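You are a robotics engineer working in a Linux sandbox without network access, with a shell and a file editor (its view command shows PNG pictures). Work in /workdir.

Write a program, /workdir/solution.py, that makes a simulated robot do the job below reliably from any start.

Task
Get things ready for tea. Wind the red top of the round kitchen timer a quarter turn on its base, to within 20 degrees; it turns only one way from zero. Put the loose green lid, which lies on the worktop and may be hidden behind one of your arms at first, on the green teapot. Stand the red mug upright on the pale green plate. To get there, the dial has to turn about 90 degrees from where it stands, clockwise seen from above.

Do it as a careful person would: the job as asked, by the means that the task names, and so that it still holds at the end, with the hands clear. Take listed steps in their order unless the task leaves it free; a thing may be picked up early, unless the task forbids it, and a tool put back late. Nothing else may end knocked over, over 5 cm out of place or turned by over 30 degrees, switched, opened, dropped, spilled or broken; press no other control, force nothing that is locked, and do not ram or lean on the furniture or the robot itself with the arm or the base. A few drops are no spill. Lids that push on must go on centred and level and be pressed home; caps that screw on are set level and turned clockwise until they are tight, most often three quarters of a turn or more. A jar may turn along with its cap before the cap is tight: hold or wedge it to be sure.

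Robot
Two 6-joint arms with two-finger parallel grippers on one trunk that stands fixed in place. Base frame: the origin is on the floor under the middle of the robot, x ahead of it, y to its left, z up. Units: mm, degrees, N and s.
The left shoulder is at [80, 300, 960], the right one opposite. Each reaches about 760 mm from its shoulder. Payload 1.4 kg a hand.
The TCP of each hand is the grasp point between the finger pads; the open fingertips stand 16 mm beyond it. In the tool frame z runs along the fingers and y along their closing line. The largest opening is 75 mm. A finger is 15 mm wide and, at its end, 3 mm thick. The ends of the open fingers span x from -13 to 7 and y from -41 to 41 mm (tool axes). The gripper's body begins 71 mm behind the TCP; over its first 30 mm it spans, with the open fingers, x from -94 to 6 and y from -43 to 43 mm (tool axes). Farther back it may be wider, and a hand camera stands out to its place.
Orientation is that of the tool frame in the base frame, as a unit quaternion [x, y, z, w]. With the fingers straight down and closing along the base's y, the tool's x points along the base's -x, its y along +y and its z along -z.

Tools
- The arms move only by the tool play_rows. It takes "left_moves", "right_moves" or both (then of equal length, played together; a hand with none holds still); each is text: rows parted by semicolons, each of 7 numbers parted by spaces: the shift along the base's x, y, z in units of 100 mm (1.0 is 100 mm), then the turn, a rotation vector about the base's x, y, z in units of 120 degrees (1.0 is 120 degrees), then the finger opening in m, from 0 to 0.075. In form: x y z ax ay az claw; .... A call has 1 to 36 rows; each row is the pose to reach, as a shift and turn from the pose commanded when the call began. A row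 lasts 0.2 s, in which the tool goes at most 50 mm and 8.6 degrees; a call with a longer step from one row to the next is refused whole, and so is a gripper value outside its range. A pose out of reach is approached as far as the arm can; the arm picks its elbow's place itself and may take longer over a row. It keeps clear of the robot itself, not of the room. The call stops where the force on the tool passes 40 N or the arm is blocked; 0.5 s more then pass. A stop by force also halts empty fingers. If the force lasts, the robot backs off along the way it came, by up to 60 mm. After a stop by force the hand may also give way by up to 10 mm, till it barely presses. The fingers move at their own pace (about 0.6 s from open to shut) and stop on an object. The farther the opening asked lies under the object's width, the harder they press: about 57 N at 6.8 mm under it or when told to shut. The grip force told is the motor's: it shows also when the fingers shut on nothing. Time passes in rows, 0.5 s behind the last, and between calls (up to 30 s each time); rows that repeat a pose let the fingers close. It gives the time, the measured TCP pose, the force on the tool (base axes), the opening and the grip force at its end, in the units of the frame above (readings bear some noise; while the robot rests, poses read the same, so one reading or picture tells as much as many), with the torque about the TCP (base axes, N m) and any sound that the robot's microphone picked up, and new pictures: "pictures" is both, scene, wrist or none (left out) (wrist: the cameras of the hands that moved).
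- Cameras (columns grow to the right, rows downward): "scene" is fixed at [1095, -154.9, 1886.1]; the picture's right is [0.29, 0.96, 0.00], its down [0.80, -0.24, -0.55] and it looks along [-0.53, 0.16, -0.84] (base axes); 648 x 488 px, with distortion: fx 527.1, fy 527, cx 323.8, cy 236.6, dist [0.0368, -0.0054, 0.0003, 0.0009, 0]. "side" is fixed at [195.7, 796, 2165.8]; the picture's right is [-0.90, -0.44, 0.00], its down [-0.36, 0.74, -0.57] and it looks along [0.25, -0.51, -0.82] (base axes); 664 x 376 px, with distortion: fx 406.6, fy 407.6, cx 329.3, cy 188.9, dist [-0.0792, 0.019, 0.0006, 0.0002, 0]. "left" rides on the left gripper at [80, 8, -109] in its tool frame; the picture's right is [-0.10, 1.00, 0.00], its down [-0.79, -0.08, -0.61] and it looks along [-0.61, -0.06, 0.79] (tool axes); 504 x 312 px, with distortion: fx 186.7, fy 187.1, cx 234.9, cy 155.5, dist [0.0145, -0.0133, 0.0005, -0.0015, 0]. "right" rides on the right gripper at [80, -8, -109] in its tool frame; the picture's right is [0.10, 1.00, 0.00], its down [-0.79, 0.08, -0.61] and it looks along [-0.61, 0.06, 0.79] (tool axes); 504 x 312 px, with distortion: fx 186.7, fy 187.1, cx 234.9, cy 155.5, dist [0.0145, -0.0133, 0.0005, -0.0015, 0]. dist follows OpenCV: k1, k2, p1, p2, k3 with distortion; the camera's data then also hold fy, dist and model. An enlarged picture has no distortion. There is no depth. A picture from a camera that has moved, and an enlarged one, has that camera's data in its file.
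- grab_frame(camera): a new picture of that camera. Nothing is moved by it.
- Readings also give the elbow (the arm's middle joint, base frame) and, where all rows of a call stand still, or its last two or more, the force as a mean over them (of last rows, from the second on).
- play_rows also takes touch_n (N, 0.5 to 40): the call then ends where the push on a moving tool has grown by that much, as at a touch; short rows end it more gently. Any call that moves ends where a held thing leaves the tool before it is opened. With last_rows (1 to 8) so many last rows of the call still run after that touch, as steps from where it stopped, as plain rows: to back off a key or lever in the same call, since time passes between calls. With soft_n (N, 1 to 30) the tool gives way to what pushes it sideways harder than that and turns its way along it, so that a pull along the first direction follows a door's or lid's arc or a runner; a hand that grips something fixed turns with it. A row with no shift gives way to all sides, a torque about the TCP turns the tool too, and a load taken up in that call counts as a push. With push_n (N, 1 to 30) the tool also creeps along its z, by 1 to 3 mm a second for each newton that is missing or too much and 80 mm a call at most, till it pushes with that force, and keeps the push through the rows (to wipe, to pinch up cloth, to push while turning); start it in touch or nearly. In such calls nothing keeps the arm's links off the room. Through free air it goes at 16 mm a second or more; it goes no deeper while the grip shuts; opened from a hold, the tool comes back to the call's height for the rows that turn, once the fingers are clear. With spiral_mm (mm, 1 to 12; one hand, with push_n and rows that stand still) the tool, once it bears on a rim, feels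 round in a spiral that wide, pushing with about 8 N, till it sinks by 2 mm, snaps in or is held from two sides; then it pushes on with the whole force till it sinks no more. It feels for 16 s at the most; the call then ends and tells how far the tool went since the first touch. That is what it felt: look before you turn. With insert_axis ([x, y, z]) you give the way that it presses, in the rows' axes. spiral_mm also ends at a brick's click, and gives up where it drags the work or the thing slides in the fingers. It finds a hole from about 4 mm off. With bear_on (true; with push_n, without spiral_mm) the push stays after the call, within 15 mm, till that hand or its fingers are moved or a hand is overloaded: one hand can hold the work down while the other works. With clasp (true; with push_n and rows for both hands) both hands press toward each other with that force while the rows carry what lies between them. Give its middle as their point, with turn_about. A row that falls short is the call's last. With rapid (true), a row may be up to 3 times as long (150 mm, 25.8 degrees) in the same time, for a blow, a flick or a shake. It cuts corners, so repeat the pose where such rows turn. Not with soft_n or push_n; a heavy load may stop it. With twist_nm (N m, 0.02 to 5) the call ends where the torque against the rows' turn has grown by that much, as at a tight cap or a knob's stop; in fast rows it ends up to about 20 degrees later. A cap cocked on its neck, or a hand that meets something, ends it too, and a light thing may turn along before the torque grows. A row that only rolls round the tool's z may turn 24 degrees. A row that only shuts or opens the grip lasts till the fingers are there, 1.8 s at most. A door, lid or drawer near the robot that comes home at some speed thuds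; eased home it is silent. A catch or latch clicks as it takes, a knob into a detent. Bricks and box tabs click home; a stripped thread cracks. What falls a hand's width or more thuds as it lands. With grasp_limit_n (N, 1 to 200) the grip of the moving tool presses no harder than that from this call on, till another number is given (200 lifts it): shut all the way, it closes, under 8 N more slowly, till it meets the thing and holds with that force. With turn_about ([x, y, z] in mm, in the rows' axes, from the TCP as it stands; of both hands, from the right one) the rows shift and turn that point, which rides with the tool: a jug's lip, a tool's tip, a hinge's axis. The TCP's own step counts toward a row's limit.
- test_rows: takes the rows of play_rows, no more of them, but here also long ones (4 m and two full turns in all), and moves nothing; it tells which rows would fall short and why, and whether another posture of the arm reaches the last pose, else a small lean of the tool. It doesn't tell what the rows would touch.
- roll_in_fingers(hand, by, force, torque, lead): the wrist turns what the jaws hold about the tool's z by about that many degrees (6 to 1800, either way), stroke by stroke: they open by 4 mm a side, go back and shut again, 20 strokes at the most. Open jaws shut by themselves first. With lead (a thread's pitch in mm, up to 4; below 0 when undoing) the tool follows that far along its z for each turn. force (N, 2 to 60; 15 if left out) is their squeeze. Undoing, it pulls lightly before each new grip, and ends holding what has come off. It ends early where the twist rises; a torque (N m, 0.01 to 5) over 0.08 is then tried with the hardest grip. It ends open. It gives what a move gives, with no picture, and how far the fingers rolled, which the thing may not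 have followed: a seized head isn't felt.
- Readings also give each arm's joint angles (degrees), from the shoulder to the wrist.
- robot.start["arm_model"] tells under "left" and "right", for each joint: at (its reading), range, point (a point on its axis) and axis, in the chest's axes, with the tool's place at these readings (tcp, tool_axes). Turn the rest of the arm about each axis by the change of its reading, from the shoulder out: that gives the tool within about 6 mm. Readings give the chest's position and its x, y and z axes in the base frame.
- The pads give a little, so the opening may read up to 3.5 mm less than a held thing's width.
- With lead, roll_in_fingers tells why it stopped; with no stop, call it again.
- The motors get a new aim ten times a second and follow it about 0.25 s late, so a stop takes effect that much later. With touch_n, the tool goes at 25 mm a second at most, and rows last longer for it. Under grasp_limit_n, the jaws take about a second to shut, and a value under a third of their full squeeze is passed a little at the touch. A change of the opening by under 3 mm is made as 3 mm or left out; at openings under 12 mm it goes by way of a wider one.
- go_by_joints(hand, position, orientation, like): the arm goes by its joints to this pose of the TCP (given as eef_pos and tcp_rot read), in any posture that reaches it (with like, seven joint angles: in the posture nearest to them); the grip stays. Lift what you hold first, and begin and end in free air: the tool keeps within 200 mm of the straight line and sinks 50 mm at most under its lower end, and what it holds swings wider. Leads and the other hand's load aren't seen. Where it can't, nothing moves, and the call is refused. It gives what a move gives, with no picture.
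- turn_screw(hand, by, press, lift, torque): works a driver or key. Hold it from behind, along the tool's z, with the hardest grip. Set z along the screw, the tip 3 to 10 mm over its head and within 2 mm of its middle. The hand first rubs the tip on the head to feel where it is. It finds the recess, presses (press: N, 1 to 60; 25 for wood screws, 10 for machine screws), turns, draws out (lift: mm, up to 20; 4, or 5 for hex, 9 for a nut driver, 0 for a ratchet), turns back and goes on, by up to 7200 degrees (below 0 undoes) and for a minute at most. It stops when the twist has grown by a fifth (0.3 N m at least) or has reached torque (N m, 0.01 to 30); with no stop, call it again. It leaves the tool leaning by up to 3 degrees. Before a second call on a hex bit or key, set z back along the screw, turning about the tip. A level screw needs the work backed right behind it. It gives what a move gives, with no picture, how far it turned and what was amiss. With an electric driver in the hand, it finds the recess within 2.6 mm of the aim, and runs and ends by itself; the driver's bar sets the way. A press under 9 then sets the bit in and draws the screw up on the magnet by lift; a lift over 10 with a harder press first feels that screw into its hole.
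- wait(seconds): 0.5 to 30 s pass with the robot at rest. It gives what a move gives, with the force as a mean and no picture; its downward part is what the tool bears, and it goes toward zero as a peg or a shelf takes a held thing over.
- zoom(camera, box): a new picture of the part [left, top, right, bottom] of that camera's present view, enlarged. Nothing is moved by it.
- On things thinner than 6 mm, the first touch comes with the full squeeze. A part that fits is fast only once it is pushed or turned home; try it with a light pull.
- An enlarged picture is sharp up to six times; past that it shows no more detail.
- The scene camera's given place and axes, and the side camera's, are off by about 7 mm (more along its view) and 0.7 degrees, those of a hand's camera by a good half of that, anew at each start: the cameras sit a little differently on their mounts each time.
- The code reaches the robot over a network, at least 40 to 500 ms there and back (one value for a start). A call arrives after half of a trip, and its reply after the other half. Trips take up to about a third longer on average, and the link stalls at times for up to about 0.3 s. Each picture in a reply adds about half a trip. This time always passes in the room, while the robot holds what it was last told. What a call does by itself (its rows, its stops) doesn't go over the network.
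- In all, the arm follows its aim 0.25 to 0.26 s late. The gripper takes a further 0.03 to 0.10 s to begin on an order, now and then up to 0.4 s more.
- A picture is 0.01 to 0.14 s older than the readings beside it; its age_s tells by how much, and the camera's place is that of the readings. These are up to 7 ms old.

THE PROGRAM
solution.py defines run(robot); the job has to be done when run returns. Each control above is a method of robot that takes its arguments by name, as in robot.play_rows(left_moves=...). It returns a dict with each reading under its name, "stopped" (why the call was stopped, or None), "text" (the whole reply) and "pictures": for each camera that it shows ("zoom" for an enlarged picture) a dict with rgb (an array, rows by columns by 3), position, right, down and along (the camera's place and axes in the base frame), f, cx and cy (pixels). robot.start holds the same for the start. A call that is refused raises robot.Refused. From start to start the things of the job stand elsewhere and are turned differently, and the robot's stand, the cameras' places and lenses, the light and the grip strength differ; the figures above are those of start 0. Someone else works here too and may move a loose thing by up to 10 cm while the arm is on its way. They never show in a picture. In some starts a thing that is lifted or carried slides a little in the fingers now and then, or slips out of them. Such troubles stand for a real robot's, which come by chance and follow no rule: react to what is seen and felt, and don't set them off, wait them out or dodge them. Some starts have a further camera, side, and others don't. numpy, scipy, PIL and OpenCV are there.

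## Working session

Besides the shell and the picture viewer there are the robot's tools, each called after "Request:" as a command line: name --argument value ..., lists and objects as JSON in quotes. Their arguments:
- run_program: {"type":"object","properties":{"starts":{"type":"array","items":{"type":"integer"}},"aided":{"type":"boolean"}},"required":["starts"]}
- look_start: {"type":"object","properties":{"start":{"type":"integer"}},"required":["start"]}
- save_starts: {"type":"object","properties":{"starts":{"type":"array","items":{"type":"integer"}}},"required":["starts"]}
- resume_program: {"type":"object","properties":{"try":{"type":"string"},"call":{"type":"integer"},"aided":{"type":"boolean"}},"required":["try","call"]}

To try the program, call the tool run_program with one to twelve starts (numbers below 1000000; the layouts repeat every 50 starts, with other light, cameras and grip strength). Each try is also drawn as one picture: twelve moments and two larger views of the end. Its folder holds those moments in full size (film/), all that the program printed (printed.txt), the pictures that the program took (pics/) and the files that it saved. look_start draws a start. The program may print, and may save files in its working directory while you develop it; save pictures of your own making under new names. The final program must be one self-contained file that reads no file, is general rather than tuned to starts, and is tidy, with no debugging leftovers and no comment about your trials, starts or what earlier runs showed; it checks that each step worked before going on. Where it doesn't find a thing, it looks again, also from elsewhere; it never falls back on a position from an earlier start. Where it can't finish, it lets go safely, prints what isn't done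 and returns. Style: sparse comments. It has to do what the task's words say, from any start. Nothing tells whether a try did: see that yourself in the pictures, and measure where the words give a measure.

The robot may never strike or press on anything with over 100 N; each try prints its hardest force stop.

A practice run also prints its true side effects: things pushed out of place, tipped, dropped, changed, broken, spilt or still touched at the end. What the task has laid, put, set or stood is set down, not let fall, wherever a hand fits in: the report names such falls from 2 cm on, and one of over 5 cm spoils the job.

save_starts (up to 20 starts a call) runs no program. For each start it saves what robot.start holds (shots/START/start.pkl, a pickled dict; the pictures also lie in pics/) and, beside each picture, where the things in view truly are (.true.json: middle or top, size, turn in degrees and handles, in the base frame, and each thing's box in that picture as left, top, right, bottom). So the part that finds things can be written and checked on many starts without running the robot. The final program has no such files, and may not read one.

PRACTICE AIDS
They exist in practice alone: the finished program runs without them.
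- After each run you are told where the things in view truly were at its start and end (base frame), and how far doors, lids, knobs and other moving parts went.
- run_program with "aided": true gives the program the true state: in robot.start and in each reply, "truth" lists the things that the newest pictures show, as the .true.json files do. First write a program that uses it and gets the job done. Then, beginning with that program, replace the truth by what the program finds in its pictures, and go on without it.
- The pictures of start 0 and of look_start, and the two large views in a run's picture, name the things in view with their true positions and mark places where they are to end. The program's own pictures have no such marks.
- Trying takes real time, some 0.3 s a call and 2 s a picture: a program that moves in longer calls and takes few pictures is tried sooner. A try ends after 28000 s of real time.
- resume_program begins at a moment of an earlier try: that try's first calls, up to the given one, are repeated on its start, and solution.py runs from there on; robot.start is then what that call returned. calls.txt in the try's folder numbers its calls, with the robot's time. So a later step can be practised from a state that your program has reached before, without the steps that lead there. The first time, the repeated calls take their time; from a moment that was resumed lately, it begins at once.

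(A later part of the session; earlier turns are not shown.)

```bash
cd /workdir && cat src/c_vision.py
```

```text
class View:
    """A picture with its camera, which may be set right by a turn and a shift."""

    def __init__(self, pic, shift=0.0, rot=UPRIGHT):
        self.rgb = np.asarray(pic["rgb"], np.float32)
        self.eye = rot @ np.asarray(pic["position"], float) + shift
        self.axes = np.array([pic["right"], pic["down"], pic["along"]], float) @ rot.T
        self.f = np.array([pic["f"], pic.get("fy", pic["f"])], float)
        self.centre = np.array([pic["cx"], pic["cy"]], float)
        self.dist = np.asarray(pic.get("dist", np.zeros(5)), float)
        self.size = np.array(self.rgb.shape[1::-1])
        self.clear = np.ones(self.rgb.shape[:2], np.uint8)
        log = np.log(cv2.GaussianBlur(self.rgb, (0, 0), 0.8) + 12.0)
        self.tones = np.dstack([log[..., 0] - log[..., 1], log[..., 2] - log[..., 1], 0.5 * log.mean(2)])

    def project(self, points):
        d = (points - self.eye) @ self.axes.T
        depth = np.maximum(d[..., 2], 1.0)
        x, y = np.clip(d[..., 0] / depth, -2, 2), np.clip(d[..., 1] / depth, -2, 2)
        k1, k2, p1, p2, k3 = self.dist
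        r2 = x * x + y * y
        k = 1 + r2 * (k1 + r2 * (k2 + r2 * k3))
        xy = [x * k + 2 * p1 * x * y + p2 * (r2 + 2 * x * x), y * k + p1 * (r2 + 2 * y * y) + 2 * p2 * x * y]
        return np.stack(xy, -1) * self.f + self.centre

    def scale(self, point):
        return self.f[0] / max((point - self.eye) @ self.axes[2], 1.0)

    def hide(self, points, margin):
        """Leave out what lies behind these points' hull, and margin mm around it."""
        hull = cv2.convexHull(np.round(self.project(points)).astype(np.int32))
        cv2.fillConvexPoly(self.clear, hull, 0)
        cv2.polylines(self.clear, [hull], True, 0, int(np.clip(2 * margin * self.scale(points.mean(0)), 1, 100)))

    def holds(self, px):
        at = np.clip(px, 0, self.size - 1).astype(int)
        return np.all((px >= 1) & (px <= self.size - 2), -1) & (self.clear[at[..., 1], at[..., 0]] > 0)

    def sample(self, px, image=None):
        image, px = self.tones if image is None else image, px.astype(np.float32)
        return cv2.remap(image, px[..., 0], px[..., 1], cv2.INTER_LINEAR, borderMode=cv2.BORDER_REPLICATE)


def likeness(tones, colour):
    red, blue, light = tones[..., 0], tones[..., 1], tones[..., 2]
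    if colour == "red":
        return ramp(red + 0.8 * blue, 0.08, 0.3)
    if colour == "green":
        return ramp(-red - 0.35 * blue, 0.08, 0.22)
    if colour == "pale":
        return np.minimum(ramp(-red - 0.7 * blue, 0.08, 0.17), ramp(-red, -0.1, 0.0)) * ramp(light, 2.1, 2.3)
    return ramp(-light, -2.35, -2.05)


def beyond(inner, outer, colour):
    """Whether the outer tones lie off the thing: of another colour, or in a dark hollow of a green one."""
    hollow = ramp(inner[..., 2] - outer[..., 2], 0.2, 0.4) if colour == "green" else 0.0
    return np.maximum(1.0 - likeness(outer, colour), hollow)


def edges(view, px, normals, span, colour):
    """Offset and strength of the best edge within span pixels along each normal."""
    step = max(span / 12.0, 0.5)
    reach, width = int(np.ceil(span / step)), max(int(round(max(span / 4.0, 1.5) / step)), 2)
    offsets = np.arange(-reach - 2 * width, reach + 2 * width + 1) * step
    line = view.sample(px[:, None] + normals[:, None] * offsets[:, None])
    total = np.concatenate([np.zeros_like(line[:, :1]), np.cumsum(line, 1)], 1)
    i = np.arange(2 * reach + 1) + 2 * width
    inner, outer = (total[:, i] - total[:, i - width]) / width, (total[:, i + width + 1] - total[:, i + 1]) / width
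    deep = (total[:, i] - total[:, i - 2 * width]) / (2 * width)
    far = (total[:, i + 2 * width + 1] - total[:, i + width + 1]) / width
    gate = (0.25 + 0.75 * likeness(deep, colour)) * (0.4 + 0.6 * beyond(deep, far, colour))
    strength = np.linalg.norm(inner - outer, axis=2) * gate
    score = strength * (1.0 - 0.4 * (offsets[i] / span) ** 2)
    best = score.argmax(1)
    close = offsets[i][best, None] + np.linspace(-1, 1, 9) * max(2.5, 1.5 * step)
    rgb = view.sample(px[:, None] + normals[:, None] * close[..., None], view.rgb)
    slope = np.maximum((np.diff(rgb, axis=1) * (rgb[:, -1:] - rgb[:, :1])).sum(2), 1e-3) ** 2
    return (slope * (close[:, 1:] + close[:, :-1])).sum(1) / (2 * slope.sum(1)), strength[np.arange(len(px)), best]


class Fit:
    def __init__(self, pos, rot, support=0.0):
        self.pos, self.rot, self.support, self.score = pos, rot, support, 0.0

    def worth(self):
        return self.support * (0.3 + self.score)


def fit_outline(view, shape, pos, rot, slack, spans=(6, 4, 3, 2, 1.5, 1.5)):
    """Move the thing onto its edges. slack: how far x, y, z (mm) and the two tilts (deg) may be off."""
    middle, change = pos + rot @ shape.middle, np.zeros(5)
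    prior = np.diag(1.0 / np.square(slack))

    def pose(v):
        tilted = turn([v[3], v[4], 0.0]) @ rot
        return middle + v[:3] - tilted @ shape.middle, tilted

    def place(points, v):
        p, r = pose(v)
        return points @ r.T + p

    for span_mm in spans:
        points, normals = shape.outline(view, *pose(change))
        px = view.project(place(points, change))
        seen = view.holds(px)
        if seen.sum() < 12:
            return Fit(pos, rot)
        scale = view.scale(middle + change[:3])
        span = max(span_mm * scale, 2.5)
        found, strength = edges(view, px[seen], normals[seen], span, shape.colour)
        jac = np.stack([((view.project(place(points, change + 0.1 * e)) - px) * normals).sum(1)[seen] / 0.1
                        for e in np.eye(5)], 1)
        step, noise = np.zeros(5), max(0.5 * span, 1.2 * scale)
        for tolerance in (1.0, 0.6, 0.4, 0.3):
            miss = found - jac @ step
            weight = ramp(strength, 0.02, 0.12) / (1 + (miss / (tolerance * span)) ** 2) ** 2 / noise ** 2
            info = (jac.T * weight) @ jac + prior
            step = np.linalg.solve(info, jac.T @ (weight * found) - prior @ change)
        change += step
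    good = (np.abs(found - jac @ step) < max(0.6 * scale, 1.2)) & (strength > 0.04)
    return Fit(*pose(change), good.sum() / max(seen.sum(), 0.5 * len(seen)))


def scan(view, shape, places, rot=UPRIGHT):
    """How well the thing's colour ends at its outline, for each of some neighbouring places."""
    here = places.mean(0)
    points, normals = shape.outline(view, here, rot, 44)
    out = normals @ view.axes[:2] @ rot
    near, far = max(0.05 * shape.radius, 1.2 / view.scale(here)), max(0.22 * shape.radius, 2.5 / view.scale(here))
    solid = ~shape.in_mouth(rot.T @ (view.eye - here), points - far * out)
    total = count = 0.0
    for width in (near, far):
        inner, outer = (view.project(places[:, None] + (points + s * width * out)[solid] @ rot.T) for s in (-1, 1))
        seen = view.holds(inner) & view.holds(outer)
        inner, outer = view.sample(inner), view.sample(outer)
        total = total + (likeness(inner, shape.colour) * beyond(inner, outer, shape.colour) * seen).sum(1)
        count = count + seen.sum(1)
    return total / np.maximum(count, 0.8 * solid.sum())


def likely_places(view, shape, low, high):
    """Up to three places on the worktop between two corners where the thing may stand, with their scores."""
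    step, places, scores = max(5.0, shape.radius / 9), [], []
    xs, ys = (np.array_split(np.arange(a, b, step), np.ceil((b - a) / 130)) for a, b in zip(low, high))
    for x, y in itertools.product(xs, ys):
        tile = np.stack(np.meshgrid(x, y, [WORKTOP]), -1).reshape(-1, 3)
        tile = tile[view.holds(view.project(tile + shape.middle))]
        if len(tile):
            places.append(tile)
            scores.append(scan(view, shape, tile))
    if not places:
        return []
    places, scores, peaks = np.vstack(places), np.concatenate(scores), []
    while len(peaks) < 3 and scores.max() > 0.2:
        peaks.append((places[scores.argmax()], scores.max()))
        scores = np.where(flat(places - peaks[-1][0]) < shape.radius, 0.0, scores)
    return peaks


def places_round(view, pos, aside, up, deep):
    """A grid of places about pos: across the view, up and down, and along the view."""
    ahead, step = unit((pos - view.eye) * [1, 1, 0]), 3.0 if aside < 60 else 5.0
    ranges = [np.arange(-int(r / s), int(r / s) + 1) * s for r, s in ((aside, step), (up, step), (deep, 2 * step))]
    return pos + np.stack(np.meshgrid(*ranges), -1).reshape(-1, 3) @ np.array([np.cross(UP, ahead), UP, ahead])


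def locate(view, shape, pos, rot, window, tilt):
    """The best fit within a window (aside, up, deep, mm) about pos, tilted by some tilt degrees at most."""
    places = places_round(view, pos, *window)
    score, best = scan(view, shape, places, rot), Fit(pos, rot)
    for _ in range(3):
        k = score.argmax()
        if score[k] < 0.12:
            break
        fit = fit_outline(view, shape, places[k], rot, [15, 15, 15, tilt, tilt],
                          np.r_[0.16 * shape.radius, 0.12 * shape.radius, 0.08 * shape.radius, 3, 2, 1.5, 1.5])
        fit.score = scan(view, shape, fit.pos[None], fit.rot)[0]
        if fit.worth() > best.worth():
            best = fit
        if best.support > 0.8:
            break
        score = np.where(np.linalg.norm(places - places[k], axis=1) < 12, 0.0, score)
    return best


def read_handle(view, shape, fit):
    """For every fifth degree of bearing, how much the picture speaks for the handle pointing there."""
    line = shape.handle[:, :1] * heading(np.arange(0.0, 360, 5))[:, None] + shape.handle[:, 1:] * UP
    px = view.project(line @ fit.rot.T + fit.pos)
    body = cv2.convexHull(view.project(shape.points @ fit.rot.T + fit.pos).astype(np.float32))
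    off = np.array([[cv2.pointPolygonTest(body, tuple(u), True) for u in row] for row in px]) < -2 * view.scale(fit.pos)
    return ((likeness(view.sample(px), shape.colour) - 0.4) * (off & view.holds(px))).mean(1)


def unroll(view, fit, heights):
    """The timer's side at these heights and every degree of bearing, and how well each degree shows."""
    out = heading(np.arange(360.0))
    points = (31.0 * out + heights[:, None, None] * UP) @ fit.rot.T + fit.pos
    px = view.project(points)
    facing = (unit((view.eye - points[0]) * [1, 1, 0]) * out).sum(1)
    return view.sample(px), ramp(facing, 0.25, 0.6) * view.holds(px).all(0)


def printed_scale():
    """The numbers and long ticks on the dial, by height and degree. The 30 is lost in the label's seam."""
    scale = np.zeros((20, 360), np.float32)
    scale[15:, ::30] = 0.7
    for minutes in (0, 10, 20, 40, 50):
        ink = cv2.putText(np.zeros((100, 200), np.uint8), str(minutes), (10, 80), cv2.FONT_HERSHEY_SIMPLEX, 2.5, 255, 7)
        x, y, w, h = cv2.boundingRect(ink)
        half = 4 * len(str(minutes))
        number = cv2.resize(ink[y:y + h, x:x + w], (2 * half - 1, 12), interpolation=cv2.INTER_AREA)
        scale[2:14, 6 * minutes + np.arange(1 - half, half)] = number / 255
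    return scale


def read_dial(view, fit):
    """For each bearing, how well the picture agrees with the dial's zero pointing there."""
    def smooth(band):
        return cv2.GaussianBlur(np.tile(band, 3), (0, 0), 1.0)[:, 360:720]

    tones, shows = unroll(view, fit, 50.2 - 0.5 * np.arange(20))
    light = tones[..., 2]
    paper = cv2.medianBlur(np.tile(cv2.dilate(np.percentile(light, 80, axis=0)[None].astype(np.float32), np.ones((1, 7))), 3), 5)
    ink = smooth(np.maximum(paper[:, 360:720] - light, 0.0))[2:]
    ink -= (ink * shows).sum(1, keepdims=True) / (shows.sum() + 1e-6)
    scale = smooth(printed_scale())[2:]
    scales = np.stack([np.roll(scale, k, 1) for k in range(360)])
    scales -= (scales * shows).sum(2, keepdims=True) / (shows.sum() + 1e-6)
    spread = np.sqrt((scales ** 2 * shows).sum((1, 2)) * (ink ** 2 * shows).sum())
    return (scales * ink * shows).sum((1, 2)) / (spread + 1e-6)


def read_mark(view, fit):
    """For each bearing, how much a thin red line stands out on the base."""
    tones, shows = unroll(view, fit, np.linspace(24.0, 30.0, 7))
    red = np.median(tones[..., 0] + 0.5 * tones[..., 1], axis=0)
    beside = np.maximum(np.roll(red, 6), np.roll(red, -6))
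    return (red - beside) * (shows > 0.3)


class Camera:
    def __init__(self, robot, name):
        self.robot, self.name, self.first = robot, name, robot.start["pictures"][name]

    def view(self, pic):
        return View(pic)

    def whole(self):
        return self.view(self.robot.grab_frame(camera=self.name)["pictures"][self.name])

    def close_up(self, points, margin):
        """An enlarged view of these points and margin mm around them."""
        lens = self.view(self.first)
        px, margin = lens.project(points), margin * lens.scale(points.mean(0))
        low = np.clip(px.min(0) - margin, 0, lens.size - 40)
        high = np.clip(px.max(0) + margin, low + 40, lens.size)
        return self.view(self.robot.zoom(camera=self.name, box=[int(v) for v in (*low, *high)])["pictures"]["zoom"])


class HandCamera(Camera):
    """Its views are placed by the hand's true pose, and leave out the fingers."""

    def __init__(self, arm):
        super().__init__(arm.robot, arm.side)
        self.arm, self.first_reading, self.mount = arm, arm.reading, np.zeros(3)

    def view(self, pic, fingers=False):
        (read_pos, read_rot), (pos, rot) = self.first_reading if pic is self.first else self.arm.reading, self.arm.pose()
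        view = View(pic, pos + rot @ (self.mount - read_rot.T @ read_pos), rot @ read_rot.T)
        finger = np.vstack([Fingers.edge, [(5, 65, -57), (-90, 37.5, -68)]]) + [0, (self.arm.width - OPEN) / 2, 0]
        for side in () if fingers else (1, -1):
            view.hide(finger * [1, side, 1] @ rot.T + pos, 2.5)
        return view

    def lens(self):
        """The camera's place and axes in the tool frame."""
        view, (pos, rot) = self.view(self.first), self.arm.pose()
        return (view.eye - pos) @ rot, view.axes @ rot

    def calibrate(self):
        """Find from the open fingers how the camera sits on its mount."""
        pic = self.robot.zoom(camera=self.name, box=[150, 110, 325, 215])["pictures"]["zoom"]
        pos, rot = self.arm.pose()
        fit = locate(self.view(pic, fingers=True), Fingers(), pos, rot, (9, 9, 12), 0.01)
        if fit.support > 0.75:
            self.mount += (pos - fit.pos) @ rot
        return fit.support > 0.75
```

```bash
cd /workdir && cat src/d_arm.py
```

```text
JOINTS = [0, 1, 3, 4, 5, 6]
STIFFNESS = np.radians([80.0, 80.0, 80.0, 10.0, 10.0, 10.0])  # N m per degree
FRICTION_LAG = np.array([0.15, 0.62, 0.38, 0.38, 0.27, 0.2])
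AS_READ = np.zeros(9)
OPEN = 75.0


def hand_rot(yaw, pitch):
    """Fingers toward yaw, raised by pitch from straight down, closing on a level line."""
    yaw, pitch = np.broadcast_arrays(np.asarray(yaw, float), np.asarray(pitch, float))
    return turn(yaw[..., None] * UP) @ turn(pitch[..., None] * [0, -1, 0]) @ np.diag([-1.0, 1.0, -1.0])


def hand_points(opening, tips=True):
    """Points on the fingers, the body and the camera, in the tool frame."""
    half = opening / 2
    tip = [(7, half + 3, 16), (-13, half + 3, 16), (6, half + 9, -8), (-35, half + 6, -8)]
    finger = [(6, half + 18, -32), (-58, half + 8, -32), (5, half + 27, -57), (-90, half + 10, -68)]
    body = [(x, y, z) for x in (8, -44, -94) for y in (15, 43) for z in (-72, -101)] + [(-8, 20, -140), (-44, 38, -140)]
    camera = [(x, 22, z) for x in (66, 96) for z in (-94, -128)] + [(30, 15, -105), (50, 15, -110)]
    points = np.array(tip * tips + finger + body + camera, float)
    return np.vstack([points, points * [1, -1, 1]])


class Arm:
    """One arm, moved by its joint angles.

    Its true pose is the read one with offsets (six joint angles and a shift), learnt from what
    its camera sees. Its aims lead the wanted angles by the friction's lag and the load's give.
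    """

    def __init__(self, robot, side):
        self.robot, self.side = robot, side
        model, chest = robot.start["arm_model"][side], np.array(robot.start["chest position"])
        axes = np.array(robot.start["chest axes"]).T
        self.at, self.limits = np.array(model["at"])[JOINTS], np.array(model["range"])[JOINTS]
        self.points = np.array(model["point"])[JOINTS] @ axes.T + chest
        self.axes = unit(np.array(model["axis"])[JOINTS] @ axes.T)
        self.tcp = axes @ model["tcp"] + chest
        self.tool = Rotation.from_matrix(axes @ np.array(model["tool_axes"]).T).as_matrix()
        self.offsets, self.doubt = np.zeros(9), np.diag(np.square([0.5, 1, 0.7, 1, 1, 2.4, 10, 10, 3]))
        self.opening, self.load = OPEN, 0.0
        self.read(robot.start)
        self.aim, self.bias, self.lag, self.way = self.q.copy(), np.zeros(6), FRICTION_LAG.copy(), np.zeros(6)
        self.last_look, self.camera = self.q, HandCamera(self)

    def read(self, reply):
        self.reading = (np.array(reply[self.side + "_eef_pos"], float),
                        Rotation.from_quat(reply[self.side + "_tcp_rot"]).as_matrix())
        self.width, self.clock = reply[self.side + "_gripper_width"], reply["clock"]
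        self.q = self.solve(*self.reading, np.array(reply[self.side + "_joint angles"])[JOINTS], AS_READ)[0][0]

    def forward(self, q, offsets=None):
        """Tool positions, orientations and Jacobians (joint by motion) for rows of joint angles."""
        offsets = self.offsets if offsets is None else offsets
        q = np.atleast_2d(q) + offsets[:6]
        rot, shift, points, axes = np.tile(UPRIGHT, (len(q), 1, 1)), offsets[6:], [], []
        for j in range(6):
            points.append(rot @ self.points[j] + shift)
            axes.append(rot @ self.axes[j])
            rot = rot @ turn(np.outer(q[:, j] - self.at[j], self.axes[j]))
            shift = points[-1] - rot @ self.points[j]
        pos, points, axes = rot @ self.tcp + shift, np.stack(points, 1), np.stack(axes, 1)
        return pos, rot @ self.tool, np.concatenate([np.cross(axes, pos[:, None] - points), axes], 2)

    def pose(self):
        pos, rot, _ = self.forward(self.q)
        return pos[0], rot[0]

    def solve(self, pos, rot, seed=None, offsets=None):
        """Joint angles for rows of poses, and how far each stays from the joints' limits."""
        pos, rot = np.reshape(pos, (-1, 3)), np.reshape(rot, (-1, 3, 3))
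        q = np.tile([0.0, 30.0, 90.0, 20.0, 90.0, 0.0] if seed is None else seed, (max(len(pos), len(rot)), 1))
        if seed is None:
            q[:, 0] = bearing(self.tcp - self.points[0]) + self.at[0] - bearing(pos - self.points[0])
        weights = np.array([1, 1, 1, 200, 200, 200.0])
        for _ in range(20):
            p, r, jac = self.forward(q, offsets)
            error = np.hstack([pos - p, np.radians(turn_of(rot @ r.swapaxes(1, 2)))]) * weights
            if np.abs(error).max() < 0.02:
                break
            jac = jac * weights
            step = np.degrees(np.linalg.solve(jac @ jac.swapaxes(1, 2) + 25 * np.eye(6), jac @ error[..., None]))[..., 0]
            q = q + step * np.minimum(1.0, 25.0 / (np.abs(step).max(1, keepdims=True) + 1e-9))
        return q, np.where(np.abs(error).max(1) < 0.5, self.margin(q), -90.0)

    def margin(self, q):
        return np.minimum(q - self.limits[:, 0], self.limits[:, 1] - q).min(-1)

    def reach(self, pos, rot):
        """Joint angles for poses, and the degrees they leave to the limits and a stretched elbow."""
        q, margin = self.solve(pos, rot)
        return q, np.minimum(margin, 0.5 * (q[:, 2] - 12.0))

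    def learn(self, seen, up, place):
        """Set the offsets so that a point seen comes to its place and the direction seen as up is up.

        Returns how far sideways the point lies off its place, where that is more than the arm can be wrong by.
        """
        moved = min(np.abs(self.q - self.last_look).max(), 40.0)
        self.last_look = self.q
        self.doubt += np.diag(np.square([0.1 + 0.006 * moved] * 6 + [1.5 + 0.12 * moved] * 2 + [1.5 + 0.04 * moved]))
        (pos,), _, (jac,) = self.forward(self.q)
        effect = np.block([[np.radians(jac[:, :3] + np.cross(jac[:, 3:], seen - pos)).T, np.eye(3)],
                           [np.cross(jac[:, 3:], up).T[:2], np.zeros((2, 3))]])
        miss = np.r_[place - seen, -np.degrees(up[:2])]
        spread = effect @ self.doubt @ effect.T + np.diag(np.square([0.5, 0.5, 0.5, 1.0, 1.0]))
        if flat(miss) > 5 + 2.5 * np.sqrt(spread[:2, :2].trace() / 2):
            return (seen - place) * [1, 1, 0]
        gain = self.doubt @ effect.T @ np.linalg.inv(spread)
        self.offsets = self.offsets + gain @ miss
        self.doubt -= gain @ effect @ self.doubt
        return None

    def give(self, q, down, twist=0.0):
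        """How far the joints' aims must lead for the tool to press down (N) and twist (N m)."""
        jac = self.forward(q)[2]
        return (-np.reshape(down, (-1, 1)) * jac[..., 2] / 1000 + np.reshape(twist, (-1, 1)) * jac[..., 5]) / STIFFNESS

    def line(self, pos, rot, step=25.0):
        """Joint rows for a straight move that sets out and arrives gently."""
        p, r = self.pose()
        swing = turn_of(rot @ r.T)
        share = ease(max(np.linalg.norm(pos - p) / step, np.linalg.norm(swing) / 6.0))
        q, margin = self.solve(p + share * (pos - p), turn(share * swing) @ r, self.q)
        if margin.min() < 0:
            raise Trouble("a pose is out of reach")
        return q

    def sweep(self, start, end, step=42.0):
        """Joint rows for a move by the joints."""
        p, r, _ = self.forward(start + np.linspace(0, 1, 9)[:, None] * (end - start))
        shift = np.linalg.norm(np.diff(p, axis=0), axis=1).max()
        swing = np.linalg.norm(turn_of(r[1:] @ r[:-1].swapaxes(1, 2)), axis=1).max()
        return start + ease(8 * max(shift, 6.0 * swing) / step) * (end - start)

    def go(self, pos, rot, within=np.inf, step=25.0, free=True):
        for _ in range(4):
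            self.play(self.line(pos, rot, step), free=free)
            if np.linalg.norm(self.pose()[0] - pos) < within:
                break

    def rise(self, height, step=15.0):
        """Straight up, and toward the shoulder only as far as the reach demands."""
        pos, rot = self.pose()
        goals = pos + height * UP - np.outer(np.arange(0, 60, 4), heading(bearing(pos - self.points[0])))
        self.go(goals[np.argmax(self.reach(goals, rot)[1] > 0)], rot, step=step)

    def grip(self, opening, **options):
        self.opening = opening
        self.send(self.aim, **options)

    def play(self, path, lead=0.0, free=True):
        """Follow rows of joint angles. After a move in free air, what is left over goes into the next aims."""
        before, ways = self.way, []
        for change in np.diff(np.vstack([self.q, path]), axis=0):
            self.way = np.clip(self.way + change / 0.08, -1, 1)
            ways.append(self.way)
        bias = self.bias * np.exp(-np.abs(path - self.q).max(1, keepdims=True) / 40)
        self.send(path + bias + self.lag * np.array(ways) + self.give(path, -self.load) + lead)
        self.bias, short = bias[-1], path[-1] - self.q
        if free:
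            lag = np.clip(self.lag + 0.3 * short * self.way * (self.way * before < -0.5), 0.5 * FRICTION_LAG, 2 * FRICTION_LAG)
            self.bias, self.lag = self.bias + short - (lag - self.lag) * self.way, lag
        else:
            self.way = np.clip(self.way + short / self.lag, -1, 1)

    def send(self, aims, **options):
        aims = np.clip(np.vstack([self.aim, aims]), self.limits[:, 0] + 0.5, self.limits[:, 1] - 0.5)
        p, r, _ = self.forward(aims, AS_READ)
        parts = np.ceil(np.maximum(np.linalg.norm(np.diff(p, axis=0), axis=1) / 48.0,
                                   np.linalg.norm(turn_of(r[1:] @ r[:-1].swapaxes(1, 2)), axis=1) / 8.2) + 1e-9)
        aims = np.vstack([np.linspace(a, b, int(n) + 1)[1:] for a, b, n in zip(aims, aims[1:], parts)])
        for first in range(0, len(aims), 36):
            p, r, _ = self.forward(np.vstack([self.aim, aims[first:first + 36]]), AS_READ)
            rows = np.c_[(p[1:] - p[0]) / 100, turn_of(r[1:] @ r[0].T) / 120, np.full(len(p) - 1, self.opening / 1000)]
            text = ";".join(" ".join(f"{v:.6f}" for v in row) for row in rows)
            reply = self.robot.play_rows(**{self.side + "_moves": text}, **options)
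            self.read(reply)
            self.aim = aims[first:first + 36][-1]
            if reply["stopped"] or any("out of reach" in key for key in reply):
                self.aim, self.bias, self.way = self.q.copy(), np.zeros(6), np.zeros(6)
                raise Trouble(f"the {self.side} arm stopped: {reply['stopped'] or 'out of reach'}")

    def take_up(self, q):
        """Go to these joint angles by the robot's own means, after which the aim is known exactly."""
        (pos,), (rot,), _ = self.forward(q, AS_READ)
        self.read(self.robot.go_by_joints(hand=self.side, position=pos.tolist(), like=np.insert(q, 2, 0.0).tolist(),
                                          orientation=Rotation.from_matrix(rot).as_quat().tolist()))
        self.aim, self.bias, self.way = q, np.zeros(6), np.clip((q - self.q) / self.lag, -1, 1)
```

```bash
cd /workdir && cat src/e_plan.py
```

```text
# Upright cylinders that enclose each thing: offset toward its handle, radius and top.
BULK = {
    "timer": [(0, 32, 62)],
    "lid": [(0, 43, 20), (0, 11, 40)],
    "pot": [(0, 70, 103), (0, 48, 119), (78, 9, 104), (95, 10, 104), (113, 11, 94),
            (-80, 22, 80), (-100, 16, 104), (-119, 12, 121)],
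    "mug": [(0, 39, 95), (50, 9, 88), (68, 9, 82)],
    "plate": [(0, 100, 20)],
}
Cargo = namedtuple("Cargo", "base seat play opening squeeze widths weight sides pitches best_pitch above bulk")
CARGO = {
    "lid": Cargo(base="pot", seat=109.0, play=6.0, opening=44.0, squeeze=30, widths=(8, 23), weight=0.8, sides=(0,),
                 pitches=np.arange(36.0, 61, 2), best_pitch=44, above=32.0, bulk=ring(43, 0, 12)),
    "mug": Cargo(base="plate", seat=9.0, play=22.0, opening=44.0, squeeze=45, widths=(1.5, 14), weight=3.0, sides=(1, -1),
                 pitches=np.arange(24.0, 61, 3), best_pitch=28, above=42.0, bulk=np.vstack([ring(39, 0, 12), ring(70, 20, 16)])),
}
LONGEST_STROKE = 55.0


class Thing:
    """Where a thing is, and where the scene camera last saw it."""

    def __init__(self, pos):
        self.pos, self.seen, self.handle = pos, pos, np.zeros(72)

    @property
    def yaw(self):
        return 5.0 * np.argmax(self.handle + 0.5 * (np.roll(self.handle, 1) + np.roll(self.handle, -1)))

    @property
    def on_worktop(self):
        return self.pos[2] == WORKTOP


def obstacles(things, without=None):
    rows = [(0.0, 0.0, 0.0, 0.0)]
    for name, thing in things.items():
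        for offset, radius, top in BULK[name] if name != without else ():
            rows.append((*(thing.pos + offset * heading(thing.yaw))[:2], radius, thing.pos[2] + top))
    return np.array(rows)


def placed(pos, rot, points):
    return points @ np.reshape(rot, (-1, 3, 3)).swapaxes(1, 2) + np.reshape(pos, (-1, 1, 3))


def clearance(pos, rot, points, cylinders):
    """The least gap from points that ride with the tool to the cylinders and the worktop, for rows of poses."""
    at = placed(pos, rot, points)
    aside = np.linalg.norm(at[:, :, None, :2] - cylinders[:, :2], axis=-1) - cylinders[:, 2]
    above = at[:, :, None, 2] - cylinders[:, 3]
    gap = np.where((aside > 0) & (above > 0), np.hypot(aside, above), np.maximum(aside, above)).min((1, 2))
    return np.minimum(gap, at[..., 2].min(1) - WORKTOP)


def shortfall(value, wanted, least):
    """A cost that begins where value falls under wanted, and forbids less than least."""
    return np.where(value < least, np.inf, (np.maximum(wanted - value, 0.0) / (wanted - least)) ** 2)


def grid(*axes):
    return [axis.ravel() for axis in np.meshgrid(*axes, indexing="ij")]


def yaws_at(arm, place, spread):
    return bearing(place - arm.points[0]) + np.arange(spread, -spread - 1, -5.0)


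def grip_offset(name, yaw, pitch, side=0):
    """From a thing's foot to the TCP that holds the dial, the lid's knob, or the mug's rim on the given side."""
    sin, cos = np.sin(np.radians(pitch))[..., None], np.cos(np.radians(pitch))[..., None]
    if name == "timer":
        return (38.5 + 7.0 / sin) * UP
    if name == "lid":
        return 36.2 * UP - hand_rot(yaw, pitch) @ [-0.5, 0.0, 5.0]
    depth = np.minimum((22.0 * cos - 7.0) / sin, 13.0)
    ahead = ((depth * sin + 7.0) / cos - 13.5) / 2
    return 35.3 * heading(yaw + 90.0 * side) + (95.0 - depth) * UP + ahead * heading(yaw)


def pose_cost(arm, pos, rot, above, points, cylinders):
    margin = np.minimum(arm.reach(pos, rot)[1], arm.reach(pos + above * UP, rot)[1] + 1)
    return shortfall(margin, 8, 1.5) + 3 * shortfall(clearance(pos, rot, points, cylinders), 24, 6)


def plan_stroke(arms, things, wanted):
    """Arm, pitch, first yaw and size of the best clockwise stroke on the dial."""
    place, best, pitches = things["timer"].pos, (np.inf, None), np.arange(34.0, 61, 3)
    for arm in arms:
        yaws = yaws_at(arm, place, 90)
        pitch, yaw = grid(pitches, yaws)
        pos, rot = place + grip_offset("timer", yaw, pitch), hand_rot(yaw, pitch)
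        q = arm.reach(pos, rot)[0]
        cost = pose_cost(arm, pos, rot, 36.0, hand_points(OPEN), obstacles(things, "timer"))
        cost += shortfall(arm.margin(q + arm.give(q, np.full(len(q), 10.0))), 6, 2) + ((pitch - 46) / 20) ** 2
        for strokes in range(int(np.ceil(wanted / LONGEST_STROKE)), 8):
            windows = sliding_window_view(cost.reshape(len(pitches), -1), int(np.ceil(wanted / strokes / 5)) + 1, axis=1)
            total = windows.max(2) + 0.3 * windows.mean(2) + 0.5 * strokes
            i, j = np.unravel_index(total.argmin(), total.shape)
            if total[i, j] < best[0]:
                best = (total[i, j], (arm, pitches[i], yaws[j], wanted / strokes))
    if best[1] is None:
        raise Trouble("no hand can get at the timer")
    return best[1]


def seat_of(name, things):
    return things[CARGO[name].base].pos + CARGO[name].seat * UP


def put_pose(seat, yaw, tip, grasp):
    """The tool's pose that brings a thing held at grasp (its foot and its up in the tool frame) onto its seat.

    The thing is level, or has its far side raised by tip where the arm reaches no farther.
    """
    foot, up = grasp
    across = unit(np.cross(up, [0.0, 0.0, 1.0]))
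    rot = turn(np.multiply.outer(yaw, UP)) @ turn(np.multiply.outer(tip, [0, -1, 0])) @ [np.cross(across, up), across, up]
    return seat + 0.7 * np.multiply.outer(tip, UP) - rot @ foot, rot


def put_costs(arm, things, name, grasp):
    """Yaws and tips for setting a held thing on its seat, and what each costs."""
    seat, cargo = seat_of(name, things), CARGO[name]
    yaw, tip = grid(yaws_at(arm, seat, 60), np.arange(0.0, 10, 3))
    cost = pose_cost(arm, *put_pose(seat, yaw, tip, grasp), 22.0, hand_points(cargo.opening, False), obstacles(things, name))
    return yaw, tip, cost + (wrap(yaw - bearing(seat - arm.points[0])) / 70) ** 2 + tip / 4


def plan_take(arms, things, name):
    """Arm, pitch, yaw and side of the best grasp from which the thing can be set on its seat."""
    thing, cargo, best = things[name], CARGO[name], (np.inf, None)
    for arm, side in itertools.product(arms, cargo.sides):
        pitch, yaw = grid(cargo.pitches, yaws_at(arm, thing.pos, 75))
        offset, rot = grip_offset(name, yaw, pitch, side), hand_rot(yaw, pitch)
        cost = pose_cost(arm, thing.pos + offset, rot, cargo.above, hand_points(cargo.opening, name == "mug"),
                         obstacles(things, name))
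        cost += (wrap(yaw - bearing(thing.pos - arm.points[0])) / 70) ** 2 + ((pitch - cargo.best_pitch) / 14) ** 2
        if name == "mug":
            cost += 2 * shortfall(np.abs(wrap(yaw + 90 * side - thing.yaw)), 100, 50)
        cheapest = [np.where(pitch == p, cost, np.inf).argmin() for p in cargo.pitches]
        for k in sorted(cheapest, key=cost.__getitem__):
            if cost[k] < best[0]:
                total = cost[k] + put_costs(arm, things, name, (-offset[k] @ rot[k], rot[k][2]))[2].min()
                if total < best[0]:
                    best = (total, (arm, pitch[k], yaw[k], side))
    if best[1] is None:
        raise Trouble(f"no hand can take the {name} to its place")
    return best[1]


def plan_put(arm, things, name, grasp):
    yaw, tip, cost = put_costs(arm, things, name, grasp)
    if np.isinf(cost.min()):
        raise Trouble(f"the {name} can't be set on its place as it is held")
    return yaw[cost.argmin()], tip[cost.argmin()]


def plan_vantage(arm, things, name, pos, rot, points, dips):
    """Joint angles of a roomy pose that shows a thing, with a free line from there to the given pose."""
    yaw, cylinders = bearing(rot[:, 2]), obstacles(things)
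    up, back, dip = grid(np.arange(0.0, 131, 10), np.arange(0.0, 136, 15), dips)
    ways = [(pos + share * (np.outer(up, UP) - np.outer(back, heading(yaw))),
             turn(np.outer(share * dip, heading(yaw + 90))) @ rot) for share in (1.0, 0.75, 0.5, 0.25, 0.0)]
    gaps = [clearance(p, r, points, cylinders) for p, r in ways]
    q, margin = arm.reach(*ways[0])
    eye, axes = arm.camera.lens()
    seen = ((things[name].pos + SHAPES[name].points[::6] - ways[0][0][:, None]) @ ways[0][1] - eye) @ axes.T
    hidden = ramp(np.abs(seen[..., 1]) / np.maximum(seen[..., 2], 1.0), 0.62, 0.9).mean(1)
    cost = shortfall(margin, 5, 0.5) + 3 * shortfall(gaps[0], 42, 15) + 4 * hidden
    cost += 2 * shortfall(np.min(gaps, 0) - np.minimum(gaps[-1], 20.0), 0, -6)
    cost += (up / 130) ** 2 + (back / 130) ** 2 + (dip / 25) ** 2
    if np.isinf(cost.min()):
        raise Trouble(f"there is no room to look at the {name}")
    return q[cost.argmin()]


def plan_route(arm, goal, points, cylinders, room, step):
    """Joint rows to the goal by the lowest way that keeps so much room."""
    def raised(q, level):
        steps = np.minimum(q + np.outer(np.arange(35.0), [0, -1, 0, 1, 0, 0]), np.maximum(q, arm.limits[:, 1] - 4))
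        high = placed(*arm.forward(steps)[:2], points)[..., 2].min(1) >= level
        return steps[high.argmax() if high.any() else -1]

    for level in np.arange(WORKTOP + 20, WORKTOP + 230, 10):
        way = [arm.q, raised(arm.q, level), raised(goal, level), goal]
        if clearance(*arm.forward(np.linspace(way[1], way[2], 25))[:2], points, cylinders).min() >= room:
            break
    return np.vstack([arm.sweep(a, b, step) for a, b in zip(way, way[1:]) if np.abs(a - b).max() > 0.01] + [goal])
```

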